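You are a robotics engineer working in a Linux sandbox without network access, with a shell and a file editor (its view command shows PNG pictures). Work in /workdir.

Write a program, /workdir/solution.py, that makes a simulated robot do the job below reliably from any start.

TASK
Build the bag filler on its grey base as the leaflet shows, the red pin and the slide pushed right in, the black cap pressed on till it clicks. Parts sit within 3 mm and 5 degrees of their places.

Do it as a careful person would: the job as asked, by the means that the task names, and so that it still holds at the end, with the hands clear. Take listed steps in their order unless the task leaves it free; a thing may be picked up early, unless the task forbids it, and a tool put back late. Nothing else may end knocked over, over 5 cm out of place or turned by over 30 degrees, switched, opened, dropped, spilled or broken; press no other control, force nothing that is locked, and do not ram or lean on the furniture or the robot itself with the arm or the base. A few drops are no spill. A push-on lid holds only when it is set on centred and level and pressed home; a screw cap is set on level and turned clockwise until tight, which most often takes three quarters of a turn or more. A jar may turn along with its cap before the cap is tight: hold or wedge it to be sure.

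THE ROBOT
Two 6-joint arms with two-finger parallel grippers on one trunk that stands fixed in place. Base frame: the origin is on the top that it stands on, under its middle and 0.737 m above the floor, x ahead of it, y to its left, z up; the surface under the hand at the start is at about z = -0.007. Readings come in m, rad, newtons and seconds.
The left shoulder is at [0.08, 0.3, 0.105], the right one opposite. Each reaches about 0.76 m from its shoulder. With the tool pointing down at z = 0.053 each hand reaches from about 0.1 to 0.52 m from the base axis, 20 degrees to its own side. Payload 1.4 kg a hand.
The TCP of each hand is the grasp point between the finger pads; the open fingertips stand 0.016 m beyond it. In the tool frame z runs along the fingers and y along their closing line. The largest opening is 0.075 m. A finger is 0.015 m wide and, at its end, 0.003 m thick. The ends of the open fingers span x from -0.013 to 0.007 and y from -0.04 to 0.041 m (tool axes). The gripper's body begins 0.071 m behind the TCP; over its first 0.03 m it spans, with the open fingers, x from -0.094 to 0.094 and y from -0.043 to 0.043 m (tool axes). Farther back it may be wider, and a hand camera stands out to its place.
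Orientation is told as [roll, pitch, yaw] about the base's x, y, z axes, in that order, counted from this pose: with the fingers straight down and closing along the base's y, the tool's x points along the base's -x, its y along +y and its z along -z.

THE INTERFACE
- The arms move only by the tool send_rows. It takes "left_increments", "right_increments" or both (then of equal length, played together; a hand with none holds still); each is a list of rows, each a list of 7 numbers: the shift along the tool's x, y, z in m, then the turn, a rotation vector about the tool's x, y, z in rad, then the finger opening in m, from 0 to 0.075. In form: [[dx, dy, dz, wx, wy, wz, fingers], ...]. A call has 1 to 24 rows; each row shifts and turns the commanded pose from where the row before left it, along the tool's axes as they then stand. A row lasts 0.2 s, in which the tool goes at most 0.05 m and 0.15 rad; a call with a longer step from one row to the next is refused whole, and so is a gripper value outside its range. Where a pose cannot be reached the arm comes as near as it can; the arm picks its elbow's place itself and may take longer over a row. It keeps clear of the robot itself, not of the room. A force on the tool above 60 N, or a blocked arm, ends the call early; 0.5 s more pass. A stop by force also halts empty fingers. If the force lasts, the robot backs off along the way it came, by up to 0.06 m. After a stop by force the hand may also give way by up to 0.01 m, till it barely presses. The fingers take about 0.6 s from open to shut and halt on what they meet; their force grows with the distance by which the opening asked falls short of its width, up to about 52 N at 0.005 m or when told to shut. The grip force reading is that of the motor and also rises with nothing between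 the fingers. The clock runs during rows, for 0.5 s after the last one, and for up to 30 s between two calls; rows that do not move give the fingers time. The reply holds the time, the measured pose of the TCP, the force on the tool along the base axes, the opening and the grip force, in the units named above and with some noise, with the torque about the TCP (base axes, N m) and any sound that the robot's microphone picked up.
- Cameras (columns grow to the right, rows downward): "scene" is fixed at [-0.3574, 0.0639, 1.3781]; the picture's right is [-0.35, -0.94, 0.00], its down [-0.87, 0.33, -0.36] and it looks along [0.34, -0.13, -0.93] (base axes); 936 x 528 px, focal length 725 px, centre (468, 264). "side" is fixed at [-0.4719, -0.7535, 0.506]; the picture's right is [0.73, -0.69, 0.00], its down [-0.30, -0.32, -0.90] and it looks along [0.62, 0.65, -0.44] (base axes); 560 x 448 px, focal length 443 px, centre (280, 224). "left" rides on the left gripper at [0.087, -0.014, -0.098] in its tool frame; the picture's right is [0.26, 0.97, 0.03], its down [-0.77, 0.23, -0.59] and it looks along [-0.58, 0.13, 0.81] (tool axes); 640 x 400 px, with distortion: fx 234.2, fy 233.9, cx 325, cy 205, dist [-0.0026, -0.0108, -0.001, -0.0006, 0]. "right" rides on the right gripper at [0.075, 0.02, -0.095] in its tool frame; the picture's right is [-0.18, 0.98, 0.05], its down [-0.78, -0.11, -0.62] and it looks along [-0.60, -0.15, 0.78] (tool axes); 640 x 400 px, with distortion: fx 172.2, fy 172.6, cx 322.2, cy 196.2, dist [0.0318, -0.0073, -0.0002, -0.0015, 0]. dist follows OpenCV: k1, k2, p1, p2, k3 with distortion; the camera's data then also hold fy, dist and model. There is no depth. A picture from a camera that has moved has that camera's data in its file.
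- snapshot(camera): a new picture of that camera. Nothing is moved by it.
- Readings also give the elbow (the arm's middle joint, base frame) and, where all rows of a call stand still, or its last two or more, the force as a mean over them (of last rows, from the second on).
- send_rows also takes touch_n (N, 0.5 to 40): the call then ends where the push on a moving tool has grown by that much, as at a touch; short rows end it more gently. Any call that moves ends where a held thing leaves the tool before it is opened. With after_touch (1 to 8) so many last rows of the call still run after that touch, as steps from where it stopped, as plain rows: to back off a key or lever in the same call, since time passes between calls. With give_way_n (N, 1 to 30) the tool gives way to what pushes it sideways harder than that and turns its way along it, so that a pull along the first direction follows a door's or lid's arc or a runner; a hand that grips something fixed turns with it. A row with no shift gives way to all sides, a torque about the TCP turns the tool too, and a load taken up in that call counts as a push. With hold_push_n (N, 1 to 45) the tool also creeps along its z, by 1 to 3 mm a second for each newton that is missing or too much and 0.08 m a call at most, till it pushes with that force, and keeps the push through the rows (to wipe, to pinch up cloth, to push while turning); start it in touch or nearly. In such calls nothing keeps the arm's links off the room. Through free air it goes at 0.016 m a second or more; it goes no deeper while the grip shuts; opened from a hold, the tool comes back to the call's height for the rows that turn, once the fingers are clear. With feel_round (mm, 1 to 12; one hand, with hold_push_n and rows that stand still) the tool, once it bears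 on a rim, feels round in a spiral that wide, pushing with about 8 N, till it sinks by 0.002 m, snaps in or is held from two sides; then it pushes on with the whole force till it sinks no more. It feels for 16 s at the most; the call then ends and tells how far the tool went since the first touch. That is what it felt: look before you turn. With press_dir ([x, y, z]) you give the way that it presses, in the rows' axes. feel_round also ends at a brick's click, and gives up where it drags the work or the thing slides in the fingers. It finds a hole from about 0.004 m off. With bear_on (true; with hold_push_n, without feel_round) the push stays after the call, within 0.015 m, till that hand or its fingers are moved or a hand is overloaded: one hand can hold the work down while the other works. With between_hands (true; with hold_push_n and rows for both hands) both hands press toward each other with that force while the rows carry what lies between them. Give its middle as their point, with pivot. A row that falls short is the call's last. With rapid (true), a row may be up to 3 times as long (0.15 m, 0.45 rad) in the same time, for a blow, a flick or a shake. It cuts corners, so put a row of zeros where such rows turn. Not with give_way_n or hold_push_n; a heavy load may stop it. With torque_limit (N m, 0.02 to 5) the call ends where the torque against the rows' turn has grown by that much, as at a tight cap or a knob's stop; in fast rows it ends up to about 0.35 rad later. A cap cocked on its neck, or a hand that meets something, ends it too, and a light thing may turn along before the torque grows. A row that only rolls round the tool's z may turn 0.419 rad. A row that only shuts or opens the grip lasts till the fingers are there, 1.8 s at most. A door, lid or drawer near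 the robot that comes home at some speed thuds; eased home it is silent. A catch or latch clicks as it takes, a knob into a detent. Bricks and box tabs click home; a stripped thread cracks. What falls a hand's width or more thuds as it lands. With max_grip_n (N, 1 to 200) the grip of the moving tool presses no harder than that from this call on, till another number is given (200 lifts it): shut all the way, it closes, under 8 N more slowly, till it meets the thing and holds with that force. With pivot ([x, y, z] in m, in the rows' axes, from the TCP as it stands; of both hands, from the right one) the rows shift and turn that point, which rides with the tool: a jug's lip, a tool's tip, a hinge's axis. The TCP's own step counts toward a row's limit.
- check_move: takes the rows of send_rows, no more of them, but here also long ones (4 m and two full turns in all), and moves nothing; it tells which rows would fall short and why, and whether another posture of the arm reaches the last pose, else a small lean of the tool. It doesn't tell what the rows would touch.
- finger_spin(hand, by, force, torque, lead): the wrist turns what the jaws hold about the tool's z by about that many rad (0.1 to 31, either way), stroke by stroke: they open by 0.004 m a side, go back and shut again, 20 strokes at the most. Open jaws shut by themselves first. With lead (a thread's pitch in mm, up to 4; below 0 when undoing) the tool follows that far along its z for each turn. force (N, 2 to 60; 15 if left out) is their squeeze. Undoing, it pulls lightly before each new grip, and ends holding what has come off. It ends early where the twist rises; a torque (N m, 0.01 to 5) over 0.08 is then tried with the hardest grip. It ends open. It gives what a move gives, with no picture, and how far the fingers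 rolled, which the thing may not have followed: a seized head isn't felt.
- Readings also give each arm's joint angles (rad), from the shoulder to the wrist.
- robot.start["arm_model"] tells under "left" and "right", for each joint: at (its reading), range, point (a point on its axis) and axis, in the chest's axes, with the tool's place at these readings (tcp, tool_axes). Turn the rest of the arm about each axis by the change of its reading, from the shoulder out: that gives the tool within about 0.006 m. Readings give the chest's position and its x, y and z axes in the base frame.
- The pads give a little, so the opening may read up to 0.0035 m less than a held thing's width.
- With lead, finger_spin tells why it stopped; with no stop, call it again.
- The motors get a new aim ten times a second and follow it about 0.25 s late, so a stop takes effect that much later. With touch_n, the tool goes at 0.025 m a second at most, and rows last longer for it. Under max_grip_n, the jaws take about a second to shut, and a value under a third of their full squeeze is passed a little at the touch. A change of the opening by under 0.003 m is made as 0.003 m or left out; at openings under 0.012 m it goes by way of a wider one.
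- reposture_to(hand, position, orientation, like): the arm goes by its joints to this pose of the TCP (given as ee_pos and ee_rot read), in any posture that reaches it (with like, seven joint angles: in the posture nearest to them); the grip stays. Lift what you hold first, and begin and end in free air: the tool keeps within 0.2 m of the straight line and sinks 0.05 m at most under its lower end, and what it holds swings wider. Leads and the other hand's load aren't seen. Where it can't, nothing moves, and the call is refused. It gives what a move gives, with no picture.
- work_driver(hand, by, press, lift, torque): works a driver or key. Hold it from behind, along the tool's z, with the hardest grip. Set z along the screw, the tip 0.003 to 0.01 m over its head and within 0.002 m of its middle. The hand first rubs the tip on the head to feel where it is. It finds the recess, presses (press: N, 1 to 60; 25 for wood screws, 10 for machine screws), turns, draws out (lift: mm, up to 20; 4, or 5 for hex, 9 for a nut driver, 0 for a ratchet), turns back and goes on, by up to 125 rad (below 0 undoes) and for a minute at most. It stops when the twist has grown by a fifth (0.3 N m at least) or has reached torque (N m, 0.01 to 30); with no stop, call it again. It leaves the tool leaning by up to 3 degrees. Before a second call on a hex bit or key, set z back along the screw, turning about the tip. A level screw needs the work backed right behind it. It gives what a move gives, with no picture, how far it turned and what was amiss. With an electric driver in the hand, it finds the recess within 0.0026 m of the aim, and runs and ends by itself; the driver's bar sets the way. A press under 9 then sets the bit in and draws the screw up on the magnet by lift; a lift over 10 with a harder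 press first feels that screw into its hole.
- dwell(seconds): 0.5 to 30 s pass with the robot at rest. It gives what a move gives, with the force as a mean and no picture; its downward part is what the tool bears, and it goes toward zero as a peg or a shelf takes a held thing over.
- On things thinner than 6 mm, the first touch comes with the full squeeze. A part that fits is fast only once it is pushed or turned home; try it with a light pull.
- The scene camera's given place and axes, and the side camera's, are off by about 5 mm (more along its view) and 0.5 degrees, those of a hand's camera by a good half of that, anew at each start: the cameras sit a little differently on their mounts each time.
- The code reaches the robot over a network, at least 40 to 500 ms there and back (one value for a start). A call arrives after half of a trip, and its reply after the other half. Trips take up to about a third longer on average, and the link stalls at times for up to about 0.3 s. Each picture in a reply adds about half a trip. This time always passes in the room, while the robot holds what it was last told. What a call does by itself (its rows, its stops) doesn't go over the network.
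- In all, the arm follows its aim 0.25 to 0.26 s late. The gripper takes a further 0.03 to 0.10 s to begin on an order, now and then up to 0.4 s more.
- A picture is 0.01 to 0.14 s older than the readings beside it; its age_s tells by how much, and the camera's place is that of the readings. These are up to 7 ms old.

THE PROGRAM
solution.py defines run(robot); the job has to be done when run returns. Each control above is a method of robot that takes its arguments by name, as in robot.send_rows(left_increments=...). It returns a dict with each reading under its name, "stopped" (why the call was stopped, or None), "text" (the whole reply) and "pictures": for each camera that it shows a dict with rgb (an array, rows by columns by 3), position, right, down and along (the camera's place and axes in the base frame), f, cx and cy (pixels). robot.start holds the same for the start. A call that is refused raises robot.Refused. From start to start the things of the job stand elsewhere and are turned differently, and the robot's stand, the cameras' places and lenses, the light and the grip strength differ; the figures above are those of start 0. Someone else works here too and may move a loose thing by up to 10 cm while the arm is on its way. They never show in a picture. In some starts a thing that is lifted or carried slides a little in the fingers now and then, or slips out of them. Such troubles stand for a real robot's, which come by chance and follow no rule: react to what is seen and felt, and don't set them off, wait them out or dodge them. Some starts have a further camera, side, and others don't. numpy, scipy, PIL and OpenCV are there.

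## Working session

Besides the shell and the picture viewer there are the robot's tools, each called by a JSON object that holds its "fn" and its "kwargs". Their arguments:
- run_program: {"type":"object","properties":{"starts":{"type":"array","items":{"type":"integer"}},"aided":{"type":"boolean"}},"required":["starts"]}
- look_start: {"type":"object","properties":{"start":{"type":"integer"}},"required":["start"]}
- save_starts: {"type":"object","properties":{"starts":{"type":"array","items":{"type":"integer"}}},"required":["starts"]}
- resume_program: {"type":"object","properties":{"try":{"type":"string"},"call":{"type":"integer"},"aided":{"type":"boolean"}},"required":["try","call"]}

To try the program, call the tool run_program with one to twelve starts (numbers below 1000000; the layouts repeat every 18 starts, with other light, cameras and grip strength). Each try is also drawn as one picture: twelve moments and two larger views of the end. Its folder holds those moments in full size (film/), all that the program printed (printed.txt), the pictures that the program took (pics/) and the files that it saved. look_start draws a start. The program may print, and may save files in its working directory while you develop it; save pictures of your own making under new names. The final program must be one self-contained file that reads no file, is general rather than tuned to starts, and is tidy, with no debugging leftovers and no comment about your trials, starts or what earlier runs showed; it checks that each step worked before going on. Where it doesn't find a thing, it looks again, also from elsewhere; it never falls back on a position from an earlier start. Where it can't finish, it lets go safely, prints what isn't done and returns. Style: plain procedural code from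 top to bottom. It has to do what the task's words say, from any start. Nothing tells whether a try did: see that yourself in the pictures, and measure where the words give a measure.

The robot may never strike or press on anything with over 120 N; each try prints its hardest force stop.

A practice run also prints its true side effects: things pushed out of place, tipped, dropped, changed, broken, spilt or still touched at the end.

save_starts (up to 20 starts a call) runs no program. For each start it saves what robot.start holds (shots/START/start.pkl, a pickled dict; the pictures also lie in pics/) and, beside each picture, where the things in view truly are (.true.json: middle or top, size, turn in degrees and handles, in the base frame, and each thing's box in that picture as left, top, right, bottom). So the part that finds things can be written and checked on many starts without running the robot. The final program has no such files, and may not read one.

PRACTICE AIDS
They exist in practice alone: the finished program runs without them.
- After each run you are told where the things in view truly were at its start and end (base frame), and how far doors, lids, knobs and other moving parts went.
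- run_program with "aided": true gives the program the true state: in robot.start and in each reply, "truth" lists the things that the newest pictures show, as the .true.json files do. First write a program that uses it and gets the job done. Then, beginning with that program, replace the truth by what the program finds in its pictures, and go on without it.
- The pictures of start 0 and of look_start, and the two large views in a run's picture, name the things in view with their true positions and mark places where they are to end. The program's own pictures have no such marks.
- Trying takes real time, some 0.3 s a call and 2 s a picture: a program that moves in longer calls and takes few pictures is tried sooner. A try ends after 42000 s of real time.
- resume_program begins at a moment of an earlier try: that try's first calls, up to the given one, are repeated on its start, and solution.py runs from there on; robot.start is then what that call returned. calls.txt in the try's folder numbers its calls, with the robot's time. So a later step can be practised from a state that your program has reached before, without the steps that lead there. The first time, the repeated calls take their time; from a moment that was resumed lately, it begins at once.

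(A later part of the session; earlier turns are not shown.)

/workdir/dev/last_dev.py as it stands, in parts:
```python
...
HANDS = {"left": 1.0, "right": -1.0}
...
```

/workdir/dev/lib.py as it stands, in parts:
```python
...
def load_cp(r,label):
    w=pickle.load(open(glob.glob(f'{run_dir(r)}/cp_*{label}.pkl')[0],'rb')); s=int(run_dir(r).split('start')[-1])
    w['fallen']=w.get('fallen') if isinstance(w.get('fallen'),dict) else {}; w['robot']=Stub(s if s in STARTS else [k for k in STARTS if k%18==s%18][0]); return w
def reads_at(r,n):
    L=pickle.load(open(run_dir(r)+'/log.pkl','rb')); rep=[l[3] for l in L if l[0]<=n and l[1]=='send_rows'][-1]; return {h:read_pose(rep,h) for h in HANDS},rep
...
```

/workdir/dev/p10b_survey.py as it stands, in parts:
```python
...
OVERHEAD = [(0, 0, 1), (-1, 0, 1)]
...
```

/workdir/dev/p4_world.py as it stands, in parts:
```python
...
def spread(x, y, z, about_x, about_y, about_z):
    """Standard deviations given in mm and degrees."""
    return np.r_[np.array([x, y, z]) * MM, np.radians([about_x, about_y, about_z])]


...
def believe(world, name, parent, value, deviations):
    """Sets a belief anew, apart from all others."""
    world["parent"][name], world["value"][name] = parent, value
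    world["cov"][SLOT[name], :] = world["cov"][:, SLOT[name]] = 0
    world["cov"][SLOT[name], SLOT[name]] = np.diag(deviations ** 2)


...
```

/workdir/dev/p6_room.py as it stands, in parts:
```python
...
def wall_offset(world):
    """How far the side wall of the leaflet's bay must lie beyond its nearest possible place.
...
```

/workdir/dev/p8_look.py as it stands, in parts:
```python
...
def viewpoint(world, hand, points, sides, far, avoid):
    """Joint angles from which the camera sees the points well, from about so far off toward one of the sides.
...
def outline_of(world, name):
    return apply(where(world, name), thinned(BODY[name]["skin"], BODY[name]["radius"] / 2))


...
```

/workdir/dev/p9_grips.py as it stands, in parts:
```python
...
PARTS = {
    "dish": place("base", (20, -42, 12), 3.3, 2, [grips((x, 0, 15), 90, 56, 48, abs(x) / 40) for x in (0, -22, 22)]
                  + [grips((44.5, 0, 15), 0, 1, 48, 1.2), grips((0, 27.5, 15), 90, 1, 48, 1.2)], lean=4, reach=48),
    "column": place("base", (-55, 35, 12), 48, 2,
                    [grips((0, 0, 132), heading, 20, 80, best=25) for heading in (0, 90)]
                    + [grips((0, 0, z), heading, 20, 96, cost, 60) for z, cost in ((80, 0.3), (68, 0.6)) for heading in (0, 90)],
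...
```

{"fn": "run_program", "kwargs": {"starts": [325,326,327,328,329,331,338,339,351], "aided": true}}

```text
start 325: the program ran to its end; ended at 945 s after 457 calls; force stops 0; side effects: none; picture: runs/049_start325/film.png
truly, at the start (base frame, m): filler base middle [0.248, 0.185, 0.021], turned -81.0 degrees; spill dish middle [0.39, 0.224, 0.001], turned -98.0 degrees; filler column middle [0.325, 0.657, 0.075], turned -163.0 degrees; red locking pin middle [0.153, 0.521, 0.015], turned -85.0 degrees; filler head middle [0.255, 0.429, 0.031], turned -120.0 degrees; bag spout middle [0.041, 0.107, 0.018], turned 58.0 degrees; portion slide middle [0.275, -0.023, 0.012], turned 12.0 degrees; slide cover middle [0.381, -0.039, 0.002], turned 176.0 degrees; cracker hopper middle [0.531, -0.109, 0.033], turned 123.0 degrees; hopper lid middle [0.417, 0.073, 0.005], turned -93.0 degrees; column cap middle [0.137, 0.401, 0.006], turned 10.0 degrees; jaw cover middle [0.36, -0.311, -0.004], turned 10.0 degrees; brass terminal nut middle [0.371, -0.362, -0.002], turned -82.0 degrees; insulating bar middle [0.389, -0.219, -0.003], turned 11.0 degrees; filler leaflet middle [0.567, 0.268, 0.124], turned -80.0 degrees; black arm grip middle [0.561, -0.245, 0.0], turned -81.0 degrees
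truly, at the end (base frame, m): filler base middle [0.248, 0.185, 0.021], turned -81.0 degrees; spill dish middle [0.209, 0.159, 0.013], turned -82.0 degrees; filler column middle [0.274, 0.245, 0.087], turned 99.0 degrees; red locking pin middle [0.269, 0.244, 0.025], turned -78.0 degrees; filler head middle [0.254, 0.195, 0.12], turned -81.0 degrees; bag spout middle [0.21, 0.16, 0.088], turned 127.0 degrees; portion slide middle [0.293, 0.171, 0.14], turned -81.0 degrees; slide cover middle [0.286, 0.169, 0.152], turned -81.0 degrees; cracker hopper middle [0.285, 0.168, 0.189], turned 160.0 degrees; hopper lid middle [0.286, 0.167, 0.238], turned -158.0 degrees; column cap middle [0.274, 0.244, 0.17], turned -130.0 degrees
the bag filler is built

start 326: the program ran to its end; ended at 995 s after 481 calls; force stops 0; side effects: none; picture: runs/049_start326/film.png
truly, at the start (base frame, m): filler base middle [0.338, 0.083, 0.026], turned -102.0 degrees; spill dish middle [0.314, -0.229, 0.006], turned 61.0 degrees; filler column middle [0.5, 0.419, 0.088], turned 123.0 degrees; red locking pin middle [0.373, 0.423, 0.02], turned -102.0 degrees; filler head middle [0.381, 0.275, 0.03], turned 168.0 degrees; bag spout middle [0.168, -0.041, 0.023], turned -120.0 degrees; portion slide middle [0.159, -0.163, 0.017], turned -170.0 degrees; slide cover middle [0.459, -0.024, 0.007], turned -105.0 degrees; cracker hopper middle [0.461, -0.285, 0.038], turned -136.0 degrees; hopper lid middle [0.352, -0.077, 0.01], turned -124.0 degrees; column cap middle [0.201, 0.366, 0.003], turned 27.0 degrees; filler parts board middle [0.455, 0.334, 0.011], turned -102.0 degrees; insulating bar middle [0.234, -0.374, 0.002], turned -20.0 degrees; black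 arm grip middle [0.446, -0.493, 0.004], turned -60.0 degrees; jaw cover middle [0.221, -0.436, 0.001], turned -24.0 degrees; brass terminal nut middle [0.173, -0.485, 0.002], turned -66.0 degrees
truly, at the end (base frame, m): filler base middle [0.343, 0.083, 0.026], turned -104.0 degrees; spill dish middle [0.297, 0.074, 0.018], turned 77.0 degrees; filler column middle [0.39, 0.128, 0.092], turned 76.0 degrees; red locking pin middle [0.385, 0.129, 0.029], turned -105.0 degrees; filler head middle [0.352, 0.09, 0.125], turned -104.0 degrees; bag spout middle [0.297, 0.074, 0.093], turned -53.0 degrees; portion slide middle [0.378, 0.053, 0.145], turned -104.0 degrees; slide cover middle [0.372, 0.054, 0.157], turned -104.0 degrees; cracker hopper middle [0.372, 0.053, 0.194], turned -107.0 degrees; hopper lid middle [0.371, 0.053, 0.243], turned -138.0 degrees; column cap middle [0.39, 0.127, 0.175], turned -47.0 degrees
the bag filler is built

start 327: the program ran to its end; ended at 1161 s after 580 calls; force stops 1, the hardest at 60 N; side effects: none; picture: runs/049_start327/film.png
truly, at the start (base frame, m): filler base middle [0.336, 0.051, 0.026], turned -99.0 degrees; spill dish middle [0.475, 0.08, 0.006], turned 85.0 degrees; filler column middle [0.385, 0.192, 0.08], turned -10.0 degrees; red locking pin middle [0.343, 0.396, 0.02], turned -99.0 degrees; filler head middle [0.404, 0.304, 0.036], turned -107.0 degrees; bag spout middle [0.215, -0.066, 0.023], turned -173.0 degrees; portion slide middle [0.31, -0.226, 0.017], turned 154.0 degrees; slide cover middle [0.109, 0.057, 0.007], turned -90.0 degrees; cracker hopper middle [0.543, -0.255, 0.038], turned 113.0 degrees; hopper lid middle [0.452, -0.117, 0.01], turned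 -101.0 degrees; column cap middle [0.261, 0.393, 0.003], turned -97.0 degrees; filler parts board middle [0.43, 0.312, 0.011], turned -99.0 degrees; insulating bar middle [0.288, -0.4, 0.002], turned 5.0 degrees; black arm grip middle [0.443, -0.461, 0.004], turned -127.0 degrees; jaw cover middle [0.192, -0.468, 0.001], turned -21.0 degrees; brass terminal nut middle [0.243, -0.569, 0.002], turned -61.0 degrees
truly, at the end (base frame, m): filler base middle [0.336, 0.051, 0.026], turned -99.0 degrees; spill dish middle [0.292, 0.038, 0.018], turned -99.0 degrees; filler column middle [0.379, 0.099, 0.092], turned -99.0 degrees; red locking pin middle [0.374, 0.1, 0.029], turned -100.0 degrees; filler head middle [0.344, 0.058, 0.124], turned -99.0 degrees; bag spout middle [0.291, 0.038, 0.093], turned -133.0 degrees; portion slide middle [0.372, 0.023, 0.145], turned -100.0 degrees; slide cover middle [0.367, 0.024, 0.157], turned -99.0 degrees; cracker hopper middle [0.366, 0.022, 0.194], turned 146.0 degrees; hopper lid middle [0.366, 0.021, 0.243], turned -80.0 degrees; column cap middle [0.379, 0.098, 0.175], turned -166.0 degrees
the dish has slipped out of the fingers
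the head has slipped out of the fingers
the head has slipped out of the fingers
the bag filler is built

start 328: the program ran to its end; ended at 1383 s after 586 calls; force stops 0; side effects: none; picture: runs/049_start328/film.png
truly, at the start (base frame, m): filler base middle [0.343, 0.332, 0.023], turned -95.0 degrees; spill dish middle [0.158, 0.262, 0.003], turned -97.0 degrees; filler column middle [0.338, 0.743, 0.077], turned -55.0 degrees; red locking pin middle [0.286, 0.655, 0.017], turned -91.0 degrees; filler head middle [0.427, 0.531, 0.033], turned 44.0 degrees; bag spout middle [0.176, 0.396, 0.02], turned -47.0 degrees; portion slide middle [0.309, 0.11, 0.014], turned 142.0 degrees; slide cover middle [0.488, 0.355, 0.004], turned 81.0 degrees; cracker hopper middle [0.488, 0.011, 0.035], turned -134.0 degrees; hopper lid middle [0.454, 0.126, 0.007], turned 113.0 degrees; column cap middle [0.083, 0.604, 0.0], turned -71.0 degrees; brass terminal nut middle [0.335, -0.242, -0.001], turned -136.0 degrees; heating element middle [0.426, -0.397, 0.015], turned -74.0 degrees; element board middle [0.426, -0.397, 0.005], turned -74.0 degrees; jaw cover middle [0.365, -0.172, -0.002], turned -8.0 degrees; brass terminal nut middle [0.241, -0.298, -0.001], turned -81.0 degrees
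truly, at the end (base frame, m): filler base middle [0.343, 0.332, 0.023], turned -95.0 degrees; spill dish middle [0.299, 0.315, 0.015], turned -94.0 degrees; filler column middle [0.382, 0.383, 0.089], turned -95.0 degrees; red locking pin middle [0.377, 0.385, 0.026], turned -98.0 degrees; filler head middle [0.35, 0.339, 0.121], turned -95.0 degrees; bag spout middle [0.299, 0.315, 0.089], turned -127.0 degrees; portion slide middle [0.382, 0.308, 0.142], turned -95.0 degrees; slide cover middle [0.374, 0.307, 0.154], turned 85.0 degrees; cracker hopper middle [0.374, 0.305, 0.191], turned -92.0 degrees; hopper lid middle [0.374, 0.304, 0.24], turned 138.0 degrees; column cap middle [0.382, 0.382, 0.172], turned -166.0 degrees
the slide has slipped out of the fingers
the bag filler is built

start 329: the program ran to its end; ended at 1664 s after 724 calls; force stops 0; side effects: none; picture: runs/049_start329/film.png
truly, at the start (base frame, m): filler base middle [0.258, -0.026, 0.024], turned 82.0 degrees; spill dish middle [0.408, -0.134, 0.004], turned -85.0 degrees; filler column middle [0.564, 0.217, 0.078], turned 73.0 degrees; red locking pin middle [0.282, 0.289, 0.018], turned -96.0 degrees; filler head middle [0.365, 0.205, 0.034], turned -105.0 degrees; bag spout middle [0.056, -0.105, 0.021], turned 149.0 degrees; portion slide middle [0.216, -0.406, 0.015], turned -178.0 degrees; slide cover middle [0.214, -0.194, 0.005], turned 38.0 degrees; cracker hopper middle [0.429, -0.407, 0.036], turned -154.0 degrees; hopper lid middle [0.385, -0.265, 0.008], turned 29.0 degrees; column cap middle [0.115, 0.15, 0.001], turned -169.0 degrees; filler parts board middle [0.373, 0.21, 0.009], turned -96.0 degrees; insulating bar middle [0.25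, -0.508, 0.0], turned -7.0 degrees; black arm grip middle [0.47, -0.55, 0.002], turned -101.0 degrees; filler leaflet middle [0.611, -0.075, 0.126], turned -96.0 degrees; jaw cover middle [0.213, -0.553, -0.001], turned -9.0 degrees
truly, at the end (base frame, m): filler base middle [0.211, 0.0, 0.024], turned 85.0 degrees; spill dish middle [0.254, 0.017, 0.016], turned -95.0 degrees; filler column middle [0.171, -0.051, 0.09], turned 85.0 degrees; red locking pin middle [0.176, -0.052, 0.027], turned 81.0 degrees; filler head middle [0.203, -0.008, 0.122], turned 85.0 degrees; bag spout middle [0.255, 0.016, 0.09], turned 158.0 degrees; portion slide middle [0.172, 0.025, 0.143], turned 85.0 degrees; slide cover middle [0.178, 0.024, 0.155], turned 84.0 degrees; cracker hopper middle [0.178, 0.025, 0.192], turned -58.0 degrees; hopper lid middle [0.179, 0.026, 0.241], turned 99.0 degrees; column cap middle [0.171, -0.05, 0.173], turned -171.0 degrees
not in place: pin, slide

start 331: the program ran to its end; ended at 957 s after 437 calls; force stops 0; side effects: none; picture: runs/049_start331/film.png
truly, at the start (base frame, m): filler base middle [0.29, 0.255, 0.029], turned -93.0 degrees; spill dish middle [0.453, 0.231, 0.009], turned -81.0 degrees; filler column middle [0.415, 0.33, 0.083], turned 42.0 degrees; red locking pin middle [0.19, 0.657, 0.023], turned -101.0 degrees; filler head middle [0.364, 0.606, 0.038], turned -8.0 degrees; bag spout middle [0.161, 0.183, 0.026], turned 15.0 degrees; portion slide middle [0.183, -0.08, 0.02], turned -148.0 degrees; slide cover middle [0.12, 0.059, 0.01], turned -25.0 degrees; cracker hopper middle [0.347, -0.118, 0.041], turned -96.0 degrees; hopper lid middle [0.338, 0.086, 0.013], turned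 -31.0 degrees; column cap middle [0.155, 0.494, 0.014], turned -1.0 degrees; black arm grip middle [0.448, -0.224, 0.007], turned -63.0 degrees; brass terminal nut middle [0.295, -0.327, 0.005], turned -96.0 degrees; jaw cover middle [0.262, -0.267, 0.004], turned -6.0 degrees; insulating bar middle [0.275, -0.207, 0.005], turned -14.0 degrees; heating element middle [0.353, -0.472, 0.021], turned -113.0 degrees
truly, at the end (base frame, m): filler base middle [0.29, 0.255, 0.029], turned -93.0 degrees; spill dish middle [0.248, 0.236, 0.021], turned -93.0 degrees; filler column middle [0.328, 0.307, 0.095], turned 87.0 degrees; red locking pin middle [0.322, 0.309, 0.032], turned -96.0 degrees; filler head middle [0.298, 0.263, 0.128], turned -93.0 degrees; bag spout middle [0.248, 0.237, 0.096], turned 27.0 degrees; portion slide middle [0.331, 0.231, 0.148], turned -93.0 degrees; slide cover middle [0.325, 0.232, 0.16], turned 87.0 degrees; cracker hopper middle [0.325, 0.231, 0.197], turned -65.0 degrees; hopper lid middle [0.325, 0.229, 0.246], turned -18.0 degrees; column cap middle [0.328, 0.307, 0.178], turned -69.0 degrees
the bag filler is built

start 338: the program ran to its end; ended at 1206 s after 600 calls; force stops 0; side effects: none; picture: runs/049_start338/film.png
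truly, at the start (base frame, m): filler base middle [0.319, 0.174, 0.024], turned -99.0 degrees; spill dish middle [0.232, -0.017, 0.004], turned -124.0 degrees; filler column middle [0.457, 0.6, 0.078], turned 94.0 degrees; red locking pin middle [0.278, 0.478, 0.018], turned -94.0 degrees; filler head middle [0.435, 0.421, 0.034], turned 46.0 degrees; bag spout middle [0.151, 0.05, 0.021], turned 90.0 degrees; portion slide middle [0.159, -0.189, 0.015], turned 82.0 degrees; slide cover middle [0.465, 0.177, 0.005], turned -98.0 degrees; cracker hopper middle [0.415, -0.219, 0.036], turned -62.0 degrees; hopper lid middle [0.366, -0.077, 0.008], turned -100.0 degrees; column cap middle [0.171, 0.423, 0.001], turned -8.0 degrees; insulating bar middle [0.256, -0.329, 0.0], turned -8.0 degrees; black arm grip middle [0.455, -0.434, 0.003], turned -112.0 degrees; brass terminal nut middle [0.265, -0.473, 0.001], turned -73.0 degrees; jaw cover middle [0.21, -0.413, 0.0], turned 17.0 degrees; filler parts board middle [0.372, 0.401, 0.009], turned -94.0 degrees
truly, at the end (base frame, m): filler base middle [0.331, 0.169, 0.024], turned -104.0 degrees; spill dish middle [0.284, 0.159, 0.016], turned -104.0 degrees; filler column middle [0.378, 0.213, 0.09], turned 76.0 degrees; red locking pin middle [0.373, 0.214, 0.028], turned -101.0 degrees; filler head middle [0.339, 0.175, 0.123], turned -104.0 degrees; bag spout middle [0.285, 0.159, 0.091], turned 90.0 degrees; portion slide middle [0.365, 0.138, 0.143], turned -104.0 degrees; slide cover middle [0.358, 0.139, 0.155], turned 75.0 degrees; cracker hopper middle [0.358, 0.138, 0.192], turned -18.0 degrees; hopper lid middle [0.357, 0.137, 0.241], turned -68.0 degrees; column cap middle [0.378, 0.212, 0.173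], turned -115.0 degrees
the slide has slipped out of the fingers
the bag filler is built

start 339: the program ran to its end; ended at 1273 s after 556 calls; force stops 0; side effects: none; picture: runs/049_start339/film.png
truly, at the start (base frame, m): filler base middle [0.304, 0.033, 0.025], turned -173.0 degrees; spill dish middle [0.46, 0.066, 0.005], turned -84.0 degrees; filler column middle [0.558, 0.34, 0.079], turned -141.0 degrees; red locking pin middle [0.165, 0.334, 0.019], turned -74.0 degrees; filler head middle [0.271, 0.296, 0.035], turned -88.0 degrees; bag spout middle [0.34, -0.089, 0.022], turned 28.0 degrees; portion slide middle [0.332, -0.286, 0.016], turned -173.0 degrees; slide cover middle [0.157, -0.129, 0.006], turned -168.0 degrees; cracker hopper middle [0.585, -0.199, 0.037], turned -168.0 degrees; hopper lid middle [0.467, -0.097, 0.009], turned -77.0 degrees; column cap middle [0.089, 0.14, 0.002], turned -2.0 degrees; insulating bar middle [0.373, -0.394, 0.001], turned 41.0 degrees; filler parts board middle [0.279, 0.293, 0.01], turned -74.0 degrees; black arm grip middle [0.556, -0.372, 0.004], turned -40.0 degrees; jaw cover middle [0.411, -0.479, 0.0], turned 12.0 degrees; brass terminal nut middle [0.453, -0.547, 0.002], turned -119.0 degrees
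truly, at the end (base frame, m): filler base middle [0.304, 0.033, 0.025], turned -173.0 degrees; spill dish middle [0.279, 0.072, 0.017], turned 7.0 degrees; filler column middle [0.363, 0.005, 0.091], turned -173.0 degrees; filler head middle [0.313, 0.027, 0.124], turned -173.0 degrees; bag spout middle [0.278, 0.072, 0.092], turned 19.0 degrees; portion slide middle [0.288, -0.011, 0.144], turned -173.0 degrees; slide cover middle [0.287, -0.005, 0.156], turned -173.0 degrees; cracker hopper middle [0.286, -0.005, 0.193], turned -134.0 degrees; hopper lid middle [0.285, -0.005, 0.242], turned -54.0 degrees; column cap middle [0.362, 0.005, 0.174], turned -70.0 degrees
the bag filler is built

start 351: the program ran to its end; ended at 1456 s after 623 calls; force stops 0; side effects: none; picture: runs/049_start351/film.png
truly, at the start (base frame, m): filler base middle [0.245, 0.31, 0.023], turned -91.0 degrees; spill dish middle [0.191, 0.123, 0.003], turned -74.0 degrees; filler column middle [0.312, 0.617, 0.085], turned -105.0 degrees; red locking pin middle [0.166, 0.627, 0.017], turned -95.0 degrees; filler head middle [0.289, 0.447, 0.033], turned 72.0 degrees; bag spout middle [0.075, 0.124, 0.02], turned 120.0 degrees; portion slide middle [0.174, 0.016, 0.014], turned -90.0 degrees; slide cover middle [0.381, 0.373, 0.004], turned -179.0 degrees; cracker hopper middle [0.405, -0.044, 0.035], turned -154.0 degrees; hopper lid middle [0.372, 0.16, 0.007], turned 68.0 degrees; column cap middle [0.068, 0.511, 0.0], turned -91.0 degrees; black arm grip middle [0.402, -0.205, 0.001], turned -91.0 degrees; filler leaflet middle [0.537, 0.387, 0.125], turned -88.0 degrees; heating element middle [0.387, -0.423, 0.015], turned -98.0 degrees; element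 board middle [0.387, -0.423, 0.005], turned -98.0 degrees; brass terminal nut middle [0.268, -0.265, -0.001], turned -134.0 degrees
truly, at the end (base frame, m): filler base middle [0.245, 0.31, 0.023], turned -91.0 degrees; spill dish middle [0.202, 0.292, 0.017], turned 90.0 degrees; filler column middle [0.28, 0.364, 0.089], turned -91.0 degrees; red locking pin middle [0.274, 0.366, 0.026], turned -103.0 degrees; filler head middle [0.252, 0.318, 0.121], turned -91.0 degrees; bag spout middle [0.203, 0.291, 0.089], turned -166.0 degrees; portion slide middle [0.286, 0.288, 0.142], turned -91.0 degrees; slide cover middle [0.28, 0.288, 0.154], turned -91.0 degrees; cracker hopper middle [0.28, 0.288, 0.191], turned -125.0 degrees; hopper lid middle [0.28, 0.287, 0.24], turned 67.0 degrees; column cap middle [0.28, 0.364, 0.172], turned 163.0 degrees
the bag filler is built
```

```bash
cd /workdir/dev; python3 judge.py '049*' 2>&1 | cut -c1-200; for f in ../runs/049*/log.txt; do echo ${f:8:12} $(grep -c "other arm" $f) reach $(grep -c "out of reach" $f) setdown $(grep -c "set down" $f) unsteady $(grep -c unsteady $f) notseen $(grep -c "NOT SEEN" $f); done; n=$(grep -n "stop" ../runs/049_start327/log.txt | head -1 | cut -d: -f1); sed -n "$((n-10)),$((n+6))p" ../runs/049_start327/log.txt | cut -c1-200
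```

```text
049_start325 457 calls OK dis0.9 col0.4 pin0.6 hea0.5 cap2.2 spo1.3 sli1.1 cov2.1 hop1.9 lid1.6
049_start326 481 calls OK dis0.7 col0.5 pin0.7 hea0.5 cap2.2 spo0.4 sli1.1 cov1.6 hop1.6 lid1.2
049_start327 580 calls OK dis0.8 col1.0 pin1.0 hea1.1 cap2.2 spo1.4 sli2.0 cov1.0 hop2.7 lid1.2
049_start328 586 calls OK dis1.0 col1.1 pin1.0 hea1.1 cap2.2 spo0.8 sli0.9 cov1.6 hop2.5 lid1.2
049_start329 724 calls OK dis1.0 col0.9 pin1.0 hea1.2 cap2.2 spo0.8 sli1.5 cov0.8 hop1.6 lid1.6
049_start331 437 calls OK dis1.6 col1.2 pin0.9 hea0.9 cap2.0 spo0.7 sli1.5 cov1.4 hop1.6 lid2.1
049_start338 600 calls OK dis1.7 col1.0 pin1.4 hea0.5 cap2.2 spo0.7 sli1.1 cov2.0 hop1.6 lid1.6
049_start339 556 calls OK dis0.5 col0.4 pin1.0 hea0.7 cap2.2 spo0.3 sli0.9 cov1.5 hop1.6 lid1.2
049_start351 623 calls OK dis2.8 col1.1 pin2.2 hea1.4 cap2.0 spo1.3 sli0.5 cov0.7 hop1.0 lid1.2
049_start325 0 reach 0 setdown 0 unsteady 0 notseen 0
049_start326 0 reach 0 setdown 1 unsteady 0 notseen 0
049_start327 0 reach 0 setdown 2 unsteady 1 notseen 0
049_start328 0 reach 0 setdown 3 unsteady 0 notseen 1
049_start329 0 reach 0 setdown 4 unsteady 0 notseen 13
049_start331 0 reach 0 setdown 0 unsteady 0 notseen 1
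049_start338 0 reach 0 setdown 3 unsteady 0 notseen 2
049_start339 0 reach 1 setdown 3 unsteady 0 notseen 0
049_start351 0 reach 0 setdown 5 unsteady 0 notseen 1
[54] set down
[56]  see l56 dish 81 81 75 74 moved [-1.3 0.3 -1.3 0.2 -0.2 0.6] err [10.5 -1.5 -19.9] yaw 0.9 tilt 8.0/11
[58]  see l58 dish 80 80 73 70 moved [0.2 0.0 -0.1 -0.0 -0.4 0.1] err [8.3 0.2 -21.5] yaw 2.2 tilt 1.0/4
[65]  clings? [29.0 28.9] 77.06534120543918
[66]  viewpoints 6.0 [0.3 3.0]
[68]  see l68 dish 85 90 moved [-3.3 2.0 1.2 -1.0 -1.8 -1.4] err [2.5 2.6 -2.3] yaw 1.7 tilt 2.6/0
[68] dish left cost 0.4 spots 0 [0.0 0.0 23.0] [0.0 0.0 -1.0] [0.0 1.0 0.0]
[71]  see l71 dish 78 83 moved [-0.6 -0.5 0.6 0.2 -0.2 0.0] err [1.9 2.1 -1.7] yaw 1.7 tilt 2.7/0
[73]  see l73 dish 74 74 moved [-0.2 0.1 0.2 0.2 0.3 0.0] err [1.7 2.1 -1.5] yaw 1.7 tilt 2.4/0
[77]  see l77 dish 79 79 80 77 moved [-2.4 0.3 1.2 0.1 2.5 -1.1] err [-0.4 1.0 0.5] yaw -0.5 tilt 0.7/0
[78]     send_rows {} stopped in row 6 (left hand): the held thing left the tool; the commanded pose is now the measured one
[78] the dish has slipped out of the fingers
[79]  viewpoints 6.0 [0.4 1.7]
[83]  find dish 0.81 6s [236.9 209.6 -6.8]
[83]  viewpoints 6.0 [0.3 5.3]
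[85]  see l85 dish 84 85 moved [-0.8 -1.2 2.1 -0.3 0.6 0.2] err [0.2 -0.4 -0.7] yaw -0.1 tilt 1.7/0
[85] dish left cost 1.0 spots 0 [-0.0 -0.0 23.0] [0.0 0.0 -1.0] [0.0 -1.0 0.0]
```

```bash
cd /workdir/dev; grep "checkpoint\|still\|no push\|pressed\|set down" ../runs/049_start329/log.txt | cut -c1-100; tail -22 ../runs/049_start329/log.txt | cut -c1-150
```

```text
[40] == checkpoint dish 311s
[73] == checkpoint column 381s
[91] set down
[141] == checkpoint pin 531s
[193] pressed [-0.9 -1.4 -0.1 1.7 -0.0 0.7] 0.8672144644230467
[206] pressed [-0.8 -0.9 0.1 -0.5 0.0 0.5] 0.5925730279476414
[208] still dish [0.6 -0.4 0.2 -0.6 0.4 0.4] 0.2688504185841605
[208] == checkpoint head 685s
[309] set down
[367] set down
[422] == checkpoint cap 1692s
[462] == checkpoint spout 1790s
[498] == checkpoint slide 1874s
[514] set down
[571] pressed [0.1 0.0 0.2 0.3 0.2 -0.4] 0.13545073298820393
[571] == checkpoint cover 2018s
[606] == checkpoint hopper 2084s
[642] == checkpoint lid 2154s
[678] NOT still pin [0.0 0.0 0.0 0.0 0.0 0.0] 1.336935646495506e-15
[689] pressed [0.0 0.0 0.0 0.0 0.0 0.0] 2.5176425447620125e-15
[722] NOT still slide [0.0 0.0 0.0 0.0 0.0 0.0] 3.4160708450004814e-13
[722] no push [0.0 0.0 -0.0] inf
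[724] == checkpoint end 2400s
[706]  find base 0.00 4s [210.4 -0.2 -5006.7]
[706]  viewpoints 6.0 [inf 2.7]
[709]  find base 0.00 4s [210.4 -0.2 -5006.7]
[709]  viewpoints 6.0 [inf 2.9]
[712]  find base 0.00 5s [210.4 -0.2 -5006.7]
[712]  viewpoints 6.0 [inf 3.3]
[715]  find base 0.00 5s [210.4 -0.2 -5006.7]
[715]  viewpoints 6.0 [inf inf]
[716]  viewpoints inf [inf inf]
[717]  find base 0.00 5s [210.4 -0.2 -5006.7]
[717]  viewpoints 6.0 [inf inf]
[717]  viewpoints inf [inf inf]
[718]  find base 0.00 5s [210.4 -0.2 -5006.7]
[718]  viewpoints 6.0 [inf 4.2]
[721]  find base 0.00 7s [210.4 -0.2 -5006.7]
[721]  locate FAILED base
[721]  viewpoints 6.0 [inf inf]
[722]  viewpoints inf [inf inf]
[722] NOT still slide [0.0 0.0 0.0 0.0 0.0 0.0] 3.4160708450004814e-13
[722] no push [0.0 0.0 -0.0] inf
[724] == checkpoint end 2400s
[724] end 2400s 267 pics
```

```bash
cd /workdir/dev; awk -F'[][]' '$2>=673 && $2<=697' ../runs/049_start329/log.txt | cut -c1-140; echo; n=$(grep -n "stopped" ../runs/049_start327/log.txt | grep -v "left the tool" | head -1 | cut -d: -f1); sed -n "$((n-9)),$((n+8))p" ../runs/049_start327/log.txt | cut -c1-200; grep "stopped" ../runs/049_start327/log.txt | cut -c1-160
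```

```text
[675]  clings? [20.7 21.7] 70.94861593853605
[677]  see l676 base+++++++++ 0 0 0 NOT SEEN [0.0 0.0 0.0 0.0 0.0 0.0] err [-0.5 -0.8 -0.2] yaw -0.1 tilt 0.3/0
[677]  see r677 base+++++++++ 76 76 76 moved [0.5 0.3 0.0 0.0 0.0 0.1] err [-0.1 -0.5 -0.1] yaw 0.0 tilt 0.3/0
[677]  see r677 lid 71 70 71 moved [-0.9 0.3 -0.8 -0.3 -0.2 0.1] err [0.6 0.5 0.3] yaw -14.3 tilt 0.6/1
[677] let go True [1.5 -1.0 -0.5 -0.6 -0.6 0.1] 0.5436844308850012
[677] let go True [1.5 -1.0 -0.5 -0.6 -0.6 0.1] 0.5436844308850012
[677]  viewpoints 6.0 [inf inf]
[678]  viewpoints inf [inf inf]
[678] NOT still pin [0.0 0.0 0.0 0.0 0.0 0.0] 1.336935646495506e-15
[682]  see r682 base++++++++++ 72 69 72 moved [-0.4 0.4 -0.1 0.0 -0.0 -0.0] err [-0.5 -0.1 -0.2] yaw 0.0 tilt 0.2/0
[682]  see r682 pin 67 moved [-0.0 0.0 -0.1 0.0 0.5 -0.2] err [-0.6 -1.0 0.5] yaw 3.7 tilt 88.6/93
[684]  press right 1.3395580520338868 [0.7 0.3 0.7] [5.6 -2.2 -0.5 0.1 0.2 -0.1]
[685]     0 [1.9 -1.3 -0.4 0.2 -0.1 -0.0] [1.5, -0.2, -0.5]
[686]     3.0 [0.3 -0.6 0.6 0.0 0.1 0.1] [5.0, 0.7, -0.4]
[688]  viewpoints 6.0 [inf inf]
[689]  viewpoints inf [inf inf]
[689] pressed [0.0 0.0 0.0 0.0 0.0 0.0] 2.5176425447620125e-15
[689]  viewpoints 6.0 [inf inf]
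[689]  viewpoints inf [inf inf]
[690]  find base 0.00 1s [210.4 -0.2 -5006.7]
[690]  viewpoints 6.0 [inf inf]
[690]  viewpoints inf [inf inf]
[691]  find base 0.00 1s [210.4 -0.2 -5006.7]
[691]  viewpoints 6.0 [3.1 inf]
[694]  find base 0.00 2s [210.4 -0.2 -5006.7]
[694]  viewpoints 6.0 [inf inf]
[695]  viewpoints inf [inf inf]
[696]  find base 0.00 3s [210.4 -0.2 -5006.7]
[696]  viewpoints 6.0 [inf inf]
[696]  viewpoints inf [inf inf]
[697]  find base 0.00 3s [210.4 -0.2 -5006.7]
[697]  viewpoints 6.0 [inf 3.4]

[437]  clings? [32.9 35.0] 84.99708489414395
[439]  see l438 base++++++ 76 76 76 moved [0.2 0.6 -0.0 -0.0 -0.0 -0.3] err [0.0 2.2 -0.2] yaw -0.5 tilt 0.2/0
[439]  see r439 base++++++ 78 79 79 moved [0.6 0.1 0.0 0.0 0.0 0.2] err [0.6 2.4 -0.2] yaw -0.3 tilt 0.2/0
[439]  see l438,r439 slide 83/84 81/62 81/63 moved [-0.1 -0.7 -0.5 -0.2 -0.2 -0.0] err [0.0 1.7 0.3] yaw -0.3 tilt 1.3/1
[439] let go True [0.5 -6.7 0.4 0.5 -0.1 0.2] 4.31436960662044
[439] let go True [0.5 -6.7 0.4 0.5 -0.1 0.2] 4.31436960662044
[444]  see l444 base++++++ 72 72 72 moved [-0.3 -0.4 -0.0 -0.0 -0.0 0.1] err [0.3 1.9 -0.3] yaw -0.2 tilt 0.2/0
[444]  see l444 slide 65 moved [0.2 -0.1 -0.0 0.3 0.0 0.3] err [-0.0 1.3 0.3] yaw 0.1 tilt 1.4/1
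[446]  press left 0.4506648192175944 [0.1 0.1 1.0] [-11.3 -0.1 -0.0 -0.2 0.1 0.0]
[447]     send_rows {} stopped in row 12 (left hand): the force on the tool passed its limit at 60 N (the readings are from after the stop); the commanded pose is now the measured one
[447]     0 [-5.4 -0.9 0.8 -0.5 0.1 -0.2] [-1.1, -0.2, -0.8]
[448]  viewpoints 6.0 [0.9 0.9]
[451]  see l451 base++++++ 77 77 77 moved [0.1 -0.6 -0.0 0.0 -0.0 0.5] err [0.4 1.3 -0.3] yaw 0.3 tilt 0.2/0
[451]  see l451 slide 81 81 55 moved [-5.6 0.8 0.5 0.1 -0.5 -0.4] err [0.3 1.2 0.3] yaw 0.7 tilt 1.5/1
[451] pressed [0.1 -5.6 0.5 0.5 0.2 -0.4] 3.6048746993092844
[455]  see l455 base++++++ 72 73 70 moved [-0.6 -0.1 -0.1 0.0 0.0 -0.0] err [-0.2 1.2 -0.3] yaw 0.2 tilt 0.2/0
[455]  see l455 slide 80 moved [-0.2 0.3 0.1 0.1 0.2 -0.3] err [-0.4 1.2 0.3] yaw 0.4 tilt 1.4/1
[457]  press left 0.6005319424410773 [0.2 0.2 1.0] [-11.2 2.0 -0.2 -0.3 0.1 0.2]
[78]     send_rows {} stopped in row 6 (left hand): the held thing left the tool; the commanded pose is now the measured one
[248]     send_rows {} stopped in row 5 (left hand): the held thing left the tool; the commanded pose is now the measured one
[264]     send_rows {} stopped in row 8 (left hand): the held thing left the tool; the commanded pose is now the measured one
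[447]     send_rows {} stopped in row 12 (left hand): the force on the tool passed its limit at 60 N (the readings are from after the stop); the commanded pose 
```

```bash
cd /workdir/dev; awk -F'[][]' '$2>=457 && $2<=470' ../runs/049_start327/log.txt | grep -v "base+\|viewpoints" | cut -c1-120 | head -8; echo; awk -F'[][]' '$2>=208 && $2<=310' ../runs/049_start329/log.txt | grep -v "viewpoints" | cut -c1-125 | head -42; cat > t.py <<'E'
exec(open('/workdir/dev/lib.py').read())
np.set_printoptions(linewidth=220, formatter={'float': lambda x: f'{x:.2f}'})
r='049_start329'; w=load_cp(r,'lid'); w['read'],rep=reads_at(r,689); w['opening']={x:rep[x+'_opening'] for x in HANDS}
print(w['doubtful'],w['built'],w.get('wall'),wall_offset(w))
for k in (0,1):
    print([viewpoint(w,h,outline_of(w,'base'),OVERHEAD,0.225,[]) for h in HANDS])
    believe(w,'lid','hopper',PARTS['lid']['pose'],spread(1,1,1,1,1,1)); w['built'].append('lid')
E
python3 t.py
```

```text
[457]  press left 0.6005319424410773 [0.2 0.2 1.0] [-11.2 2.0 -0.2 -0.3 0.1 0.2]
[458]     0 [-3.5 0.1 0.6 -0.2 -0.2 -0.0] [0.4, -3.0, -0.6]
[459]     4.5 [0.6 -0.1 1.8 -0.5 -0.2 0.3] [-0.8, -0.3, 1.1]
[464]  see l464 slide 88 88 50 moved [-1.2 0.3 0.5 0.2 -0.3 0.2] err [0.5 1.3 0.3] yaw 0.9 tilt 1.5/1
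[464] pressed [-0.1 -1.2 0.5 0.3 0.2 0.2] 0.8275313549193535
[464] == checkpoint cover 1236s
[467]  see l467 cover 72 72 moved [0.0 0.0 0.0 0.1 0.1 -0.1] err [-0.3 -0.3 -0.8] yaw -0.1 tilt 0.1/0
[467] cover left cost 1.6 spots 0 [7.1 -0.0 24.0] [0.3 0.3 -0.9] [-0.8 0.6 0.0]

[208]  see l208 base+++ 74 73 73 moved [-0.0 -0.2 0.1 0.0 -0.0 -0.0] err [0.4 0.5 -0.7] yaw 0.3 tilt 0.1/0
[208]  see l208 dish 84 85 85 moved [0.0 0.0 0.0 0.0 -0.1 0.0] err [1.5 -0.1 -1.0] yaw 0.7 tilt 0.7/0
[208] still dish [0.6 -0.4 0.2 -0.6 0.4 0.4] 0.2688504185841605
[208] == checkpoint head 685s
[211]  see l211 board 66 67 moved [0.0 -0.1 0.1 0.1 0.0 0.0] err [0.4 0.5 -1.6] yaw 0.2 tilt 0.6/0
[211]  see l211 head 74 75 moved [-0.1 0.0 0.2 -0.0 -0.0 0.0] err [-0.0 1.0 -2.0] yaw -0.1 tilt 0.6/0
[211] head left cost 4.4 spots 0 [19.5 -0.0 51.9] [-0.4 -0.0 -0.9] [0.0 -1.0 0.0]
[217]  see l217 head 80 80 moved [-0.0 0.1 0.2 -0.0 -0.1 0.0] err [-0.1 1.1 -1.9] yaw -0.1 tilt 0.5/0
[219]  see l219 head 78 79 moved [0.0 -0.0 0.1 -0.0 -0.1 -0.0] err [-0.1 1.1 -1.9] yaw -0.1 tilt 0.4/0
[223]  see l223 head 76 73 60 22 moved [0.1 0.7 0.0 -0.1 -0.1 0.0] err [0.3 1.0 -0.5] yaw -0.0 tilt 0.7/1
[225]  see l225 head 29 27 28 28 NOT SEEN [0.0 0.0 0.0 0.0 0.0 0.0] err [2.1 39.3 29.5] yaw 6.8 tilt 7.1/58
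[231]  see l231 base+++ 0 0 0 NOT SEEN [0.0 0.0 0.0 0.0 0.0 0.0] err [0.3 0.5 -0.5] yaw 0.3 tilt 0.1/0
[233]  see r233 base+++ 79 80 80 moved [0.4 0.2 0.1 -0.0 0.0 0.2] err [0.6 0.7 -0.3] yaw 0.5 tilt 0.1/0
[233]  see r233,l231 head 31/29 34/31 34/30 37/29 NOT SEEN [0.0 0.0 0.0 0.0 0.0 0.0] err [2.3 34.5 32.1] yaw 0.6 tilt 0.4/53
[238]  see l238 base+++ 0 0 0 NOT SEEN [0.0 0.0 0.0 0.0 0.0 0.0] err [0.6 0.7 -0.3] yaw 0.5 tilt 0.1/0
[239]  find base 0.80 4s [211.1 1.2 -6.9]
[240]  find base 0.81 4s [211.1 1.2 -6.9]
[241]  find base 0.81 4s [211.1 1.2 -6.9]
[242]  find base 0.81 3s [211.0 1.1 -6.9]
[243]  find base 0.80 5s [211.1 1.2 -6.9]
[244]  find base 0.81 6s [211.0 1.1 -6.9]
[245]  find base 0.81 6s [208.7 1.4 -6.9]
[246]  find base 0.81 3s [211.1 1.0 -6.9]
[247]  find base 0.80 3s [208.4 1.4 -6.9]
[248]  find base 0.80 3s [211.1 1.1 -6.9]
[249]  find base 0.80 4s [211.1 1.0 -6.9]
[250]  find base 0.81 4s [211.0 0.9 -6.9]
[251]  find base 0.81 4s [211.0 1.0 -6.9]
[252]  find base 0.79 4s [211.0 1.0 -6.9]
[252]  locate FAILED base
[257]  see l257 base+++ 0 0 0 NOT SEEN [0.0 0.0 0.0 0.0 0.0 0.0] err [0.0 1.0 -0.5] yaw 0.6 tilt 0.1/0
[258]  find base 0.81 2s [211.0 0.8 -6.9]
[259]  find base 0.81 3s [211.0 0.8 -6.9]
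[260]  find base 0.81 2s [211.0 0.8 -6.9]
[261]  find base 0.81 3s [208.5 1.3 -6.9]
[262]  find base 0.81 3s [211.0 0.8 -6.9]
[263]  find base 0.81 4s [211.0 0.7 -6.9]
[264]  find base 0.81 3s [210.9 0.7 -6.9]
[265]  find base 0.81 5s [210.9 0.7 -6.9]
[266]  find base 0.80 5s [210.9 0.8 -6.9]
[267]  find base 0.81 6s [210.9 0.7 -6.9]
[268]  find base 0.81 3s [210.9 0.7 -6.9]
{'base'} ['base', 'dish', 'column', 'pin', 'head', 'cap', 'spout', 'slide', 'cover', 'hopper'] 0.0 0.0
[(inf, None), (inf, None)]
[(inf, None), (inf, None)]
```

```bash
cd /workdir/dev; grep -n "^WEIGHT" p*.py; grep -E "see [lr0-9,]+ [a-z]+ [0-9/]+ [0-9/]+ [0-9/]+ [0-9/]+ NOT SEEN" ../runs/03[6-9]*/log.txt ../runs/04*/log.txt | sed 's/..\/runs\///; s/\/log.txt//; s/NOT SEEN \[[^]]*\]//' | awk -F: '{c[$1]++; if (c[$1]<=2) print}' | cut -c1-130; awk -F'[][]' '$2>=305 && $2<=370' ../runs/049_start329/log.txt | grep -v "viewpoints\|base" | cut -c1-125 | head -24
```

```text
p2_parts.py:68:WEIGHT = {"column": 2.5, "head": 8.0, "slide": 1.3, "cover": 0.6, "hopper": 0.8, "dish": 0.6}
036_start54:[104]  see r104 dish 20 30 32 36  err [378.5 -63.6 68.4] yaw -14.3 tilt 7.2/0
036_start54:[106]  see r106 dish 30 30 27 27  err [371.8 -67.0 29.9] yaw -14.7 tilt 0.4/0
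039_start213:[174]  see r174 pin 0 0 0 0  err [-2.8 -4.6 3.9] yaw 1.7 tilt 89.2/91
046_start315:[72]  see l72 dish 15 21 21 19  err [43.0 -144.2 43.6] yaw 2.5 tilt 7.2/0
046_start315:[74]  see l74 dish 20 27 26 24  err [37.6 -138.9 12.2] yaw 2.2 tilt 0.1/0
048_start321:[264]  see r264 pin 0 0 0 0  err [3.2 -5.4 4.0] yaw 3.2 tilt 88.5/91
049_start329:[225]  see l225 head 29 27 28 28  err [2.1 39.3 29.5] yaw 6.8 tilt 7.1/58
049_start329:[233]  see r233,l231 head 31/29 34/31 34/30 37/29  err [2.3 34.5 32.1] yaw 0.6 tilt 0.4/53
[309] set down
[311]  see l311 head 31 32 33 32 NOT SEEN [0.0 0.0 0.0 0.0 0.0 0.0] err [-21.5 32.9 27.7] yaw 18.8 tilt 15.5/61
[313]  see l313 head 32 31 33 34 NOT SEEN [0.0 0.0 0.0 0.0 0.0 0.0] err [-20.2 35.1 24.8] yaw 16.3 tilt 14.1/60
[323]  clings? [26.0 24.3] 29.678021293390167
[327]  see l327 head 22 39 NOT SEEN [0.0 0.0 0.0 0.0 0.0 0.0] err [-24.3 40.8 41.6] yaw 3.1 tilt 18.9/15
[328]  find head 1.39 8s [452.0 -153.5 -19.2]
[330]  see l330 head 83 84 moved [0.7 -0.1 -0.0 -0.2 -1.0 0.1] err [0.9 2.6 -2.2] yaw 0.1 tilt 13.7/15
[330] head right cost 4.2 spots 0 [19.5 0.0 51.9] [0.4 0.0 -0.9] [0.0 1.0 0.0]
[335]  see r335 head 74 75 moved [-0.1 -0.8 3.0 -0.6 -0.7 -0.1] err [0.4 2.2 0.2] yaw 0.0 tilt 14.0/15
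[337]  see r337 head 75 76 moved [0.0 -0.1 0.4 -0.1 -0.2 -0.0] err [0.3 2.1 0.6] yaw -0.0 tilt 14.1/15
[341]  see r341 head 80 80 80 46 moved [0.8 -0.8 0.2 -0.9 -0.6 -0.2] err [-0.2 2.7 1.6] yaw 0.4 tilt 15.7/16
[343]  see r343 head 34 37 39 32 NOT SEEN [0.0 0.0 0.0 0.0 0.0 0.0] err [-1.1 18.4 27.7] yaw 2.2 tilt 8.6/32
[350]  see l350,r348 head 45/30 45/30 46/32 44/29 NOT SEEN [0.0 0.0 0.0 0.0 0.0 0.0] err [2.8 19.8 24.0] yaw -0.4 tilt 0.8/39
[355]  see l355,r353 head 47/30 48/30 49/33 44/27 moved [-3.2 -24.1 -13.0 -13.9 2.3 -0.4] err [1.3 2.7 -1.5] yaw -0.3 tilt 13
[358]  hover [0.6 0.5 56.4 -4.1 4.2 -0.1]
[359]  touch [0.7 0.9 47.9 -4.2 4.1 0.1]
[360]  drag  [-5.1 -3.6 45.6 -4.6 4.9 -0.3]
[361]  erect [-1.3 -2.2 44.7 0.0 -1.0 0.1]
[362]  push  [8.7 -0.9 27.6 -0.7 -3.2 0.6] [-0.2, 0.9, -1.6]
[363]  push  [12.0 -1.1 25.9 -1.4 -5.5 0.3] [-1.3, -2.0, 6.6]
[364]  push  [12.1 -0.3 25.4 -1.2 -5.3 0.1] [-0.1, -3.7, 11.5]
[365]  push  [12.0 -0.6 23.5 -0.8 -5.4 -0.2] [-0.5, -3.6, 14.7]
[366]  relax [13.6 -0.6 26.8 -0.9 -6.2 -0.3]
[367] grip won't do False
```

```bash
cd /workdir/dev; sed -n 1,58p p9_grips.py | cut -c1-190 | grep -n -i "head\|def grips\|cost" ; grep "head [lr].* cost" ../runs/049_start329/log.txt | cut -c1-110; grep -E "head [lr][a-z]* cost.*\[-?0.0 -?1.0 -?0.0\]$" ../runs/03*/log.txt ../runs/04*/log.txt | sed 's/..\/runs\///; s/\/log.txt//' | cut -c1-120; grep -E "head [lr][a-z]* cost" ../runs/03*/log.txt ../runs/04*/log.txt | wc -l
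```

```text
7:def grips(point, heading, width, most, cost=0.0, best=0, axes=np.eye(4)):
8:    """Ways to pinch a point (mm), closing along a heading in the xy plane of the axes, tilted by up to most degrees."""
9:    level = shift(np.array(point) * MM) @ axes @ turn(2, np.radians(heading - 90)) @ turn(1, np.pi)
11:             "opening": min(75, width + spare) * MM, "cost": cost + extra + ((abs(tilt) - best) / 45) ** 2}
33:                    [grips((0, 0, 132), heading, 20, 80, best=25) for heading in (0, 90)]
34:                    + [grips((0, 0, z), heading, 20, 96, cost, 60) for z, cost in ((80, 0.3), (68, 0.6)) for heading in (0, 90)],
37:                 [grips((0, 0, z), 0, 18, 72, cost, 25, turn(0, np.pi / 2)) for z, cost in ((6, 0), (3, 0.2))]
40:    "head": place("column", (0, 0, 85), 51, 1,
42:                  + [grips((x, y, 45), 0, 7.7, 48, cost) for x, y, cost in ((46.5, -27, 0), (46.5, 27, 1), (104.2, -20, 0.5))],
46:    "spout": place("head", (75.3, -77.2, -27), 34, 24, [grips((0, 0, 46), 90, 54, 56)], lean=3, reach=16),
47:    "slide": place("head", (75.3, 0.6, 31.8), 20.7, 1, [grips((0, -51, 33), 90, 11, 48), grips((0, -51, 33), 0, 26.6, 48, 0.5)],
49:    "cover": place("head", (75.3, 0, 54.2), 10.3, 2, [grips((0, 0, 17.5), heading, 47.2, 48) for heading in range(0, 180, 20)]),
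54:    "dish": [((0, 0, 7), 90, 56)], "head": [((0, 0, 35), 90, 30.8), ((104.2, 0, 42), 0, 7.7)], "cap": [((0, 0, 4), 90, 28)],
[211] head left cost 4.4 spots 0 [19.5 -0.0 51.9] [-0.4 -0.0 -0.9] [0.0 -1.0 0.0]
[330] head right cost 4.2 spots 0 [19.5 0.0 51.9] [0.4 0.0 -0.9] [0.0 1.0 0.0]
[386] head left cost 3.0 spots 0 [40.8 -104.2 35.6] [0.0 -0.5 -0.8] [1.0 0.0 0.0]
030_start47:[214] head left cost 5.1 spots 0 [30.9 -0.0 44.8] [-0.6 -0.0 -0.8] [0.0 -1.0 0.0]
035_start41:[424] head left cost 4.6 spots 0 [25.4 -0.0 48.7] [-0.5 -0.0 -0.8] [0.0 -1.0 0.0]
041_start209:[215] head left cost 5.1 spots 0 [30.9 -0.0 44.8] [-0.6 -0.0 -0.8] [0.0 -1.0 0.0]
041_start221:[365] head left cost 4.6 spots 0 [25.4 -0.0 48.7] [-0.5 -0.0 -0.8] [0.0 -1.0 0.0]
041_start221:[383] head left cost 4.6 spots 0 [25.4 -0.0 48.7] [-0.5 -0.0 -0.8] [0.0 -1.0 0.0]
043_start227:[201] head left cost 5.1 spots 0 [30.9 -0.0 44.8] [-0.6 -0.0 -0.8] [0.0 -1.0 0.0]
044_start245:[294] head left cost 5.0 spots 0 [30.9 -0.0 44.8] [-0.6 -0.0 -0.8] [0.0 -1.0 0.0]
046_start311:[274] head left cost 4.6 spots 0 [25.4 -0.0 48.7] [-0.5 -0.0 -0.8] [0.0 -1.0 0.0]
048_start317:[176] head left cost 5.1 spots 0 [30.9 -0.0 44.8] [-0.6 -0.0 -0.8] [0.0 -1.0 0.0]
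049_start329:[211] head left cost 4.4 spots 0 [19.5 -0.0 51.9] [-0.4 -0.0 -0.9] [0.0 -1.0 0.0]
049_start329:[330] head right cost 4.2 spots 0 [19.5 0.0 51.9] [0.4 0.0 -0.9] [0.0 1.0 0.0]
116
```

```bash
cd /workdir/dev; sed -n 40,43p p9_grips.py; grep -n '"head": solid' -A6 p2_parts.py | cut -c1-200; for r in 030_start47:214 035_start41:424 041_start209:215 041_start221:365 043_start227:201 044_start245:294 046_start311:274 048_start317:176; do echo $r $(awk -F'[][]' -v a=${r#*:} '$2>=a+9 && $2<=a+22' ../runs/${r%:*}/log.txt | grep -E "head [0-9/]+ [0-9/]+ [0-9/]+ [0-9/]+ |slipped" | sed 's/.*moved \[\([^]]*\)\].*tilt/[\1] /' | cut -c1-60); done
```

```text
    "head": place("column", (0, 0, 85), 51, 1,
                  [grips((0, 0, 62), 0, 30.8, 48, 1.5), grips((0, 0, 48), 90, 30.8, 56, 2)]
                  + [grips((x, y, 45), 0, 7.7, 48, cost) for x, y, cost in ((46.5, -27, 0), (46.5, 27, 1), (104.2, -20, 0.5))],
                  tip=22.2, lean=6, reach=-14),
46:    "head": solid(frame(0, 0, 10.2, 10.2, 5.2, 22.2, 60)
47-                  + [box(15.4, 42.6, -9, 9, 22.2, 50), box(42.6, 108, -45, 47, 22.2, 31.8),
48-                     box(42.6, 50.3, -45, 47, 31.8, 52.5), box(100.3, 108, -45, 47, 31.8, 52.5),
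49-                     box(63, 87.6, -45, -38.5, 0, 22.2), box(63, 87.6, -57, -45, 0, 7)],
50-                  [(75.3, -77.2, [(17.8, 0), (26, 0), (26, 7), (17.8, 7)])]
51-                  + [(75.3 + x, 0, [(0, 52.5), (2.3, 52.5), (2.3, 62), (0, 64)]) for x in (-28.8, 28.8)], spacing=2.5),
52-    "cap": solid(turned=[(0, 0, [(0, 0), (14, 0), (14, 12), (11.6, 14), (0, 14)])], spacing=1.5),
030_start47:214 [-0.5 -0.6 0.4 -0.0 0.2 -0.4] 13.7/14 [0.1 0.0 0.2 -0.1 -0.0 0.1] 9.8/10 [-0.5 -1.6 -0.9 -0.1 -0.0 -0.2] 0.7/0
035_start41:424 [-0.1 0.3 0.3 0.2 -0.0 0.2] 0.9/1 [-0.0 -0.0 0.1 -0.0 0.1 0.0] 9.2/9 [0.6 -1.1 -0.2 -0.2 -0.2 -0.1] 0.7/0
041_start209:215 [0.1 -0.0 0.4 -0.2 -0.1 -0.3] 15.5/15 [0.0 0.0 0.2 -0.1 -0.0 0.1] 10.0/10
041_start221:365 [376] the head has slipped out of the fingers
043_start227:201 [0.3 0.6 -0.3 0.4 -0.2 0.2] 13.1/14 [-2.1 -19.2 5.6 -22.2 1.6 -2.6] 32.3/31 [-0.1 -0.1 -0.1 -0.1 0.1 0.0] 17.9/18 [4.9 -0.0 -0.1 -0.1 -5.2 -1.4] 16.4/17
044_start245:294 [0.1 -0.0 0.2 0.1 -0.2 0.6] 14.3/14 [-0.2 0.7 -0.3 0.4 0.1 -0.4] 13.3/13
046_start311:274 [0.3 -0.0 0.4 -0.1 -0.3 0.1] 0.4/0 [-0.1 -0.0 0.2 -0.1 0.0 0.0] 11.5/12
048_start317:176 [0.2 -1.2 -0.3 -0.1 -0.5 0.7] 14.0/14 [0.3 -0.2 0.1 -0.2 -0.2 0.5] 12.6/12
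```

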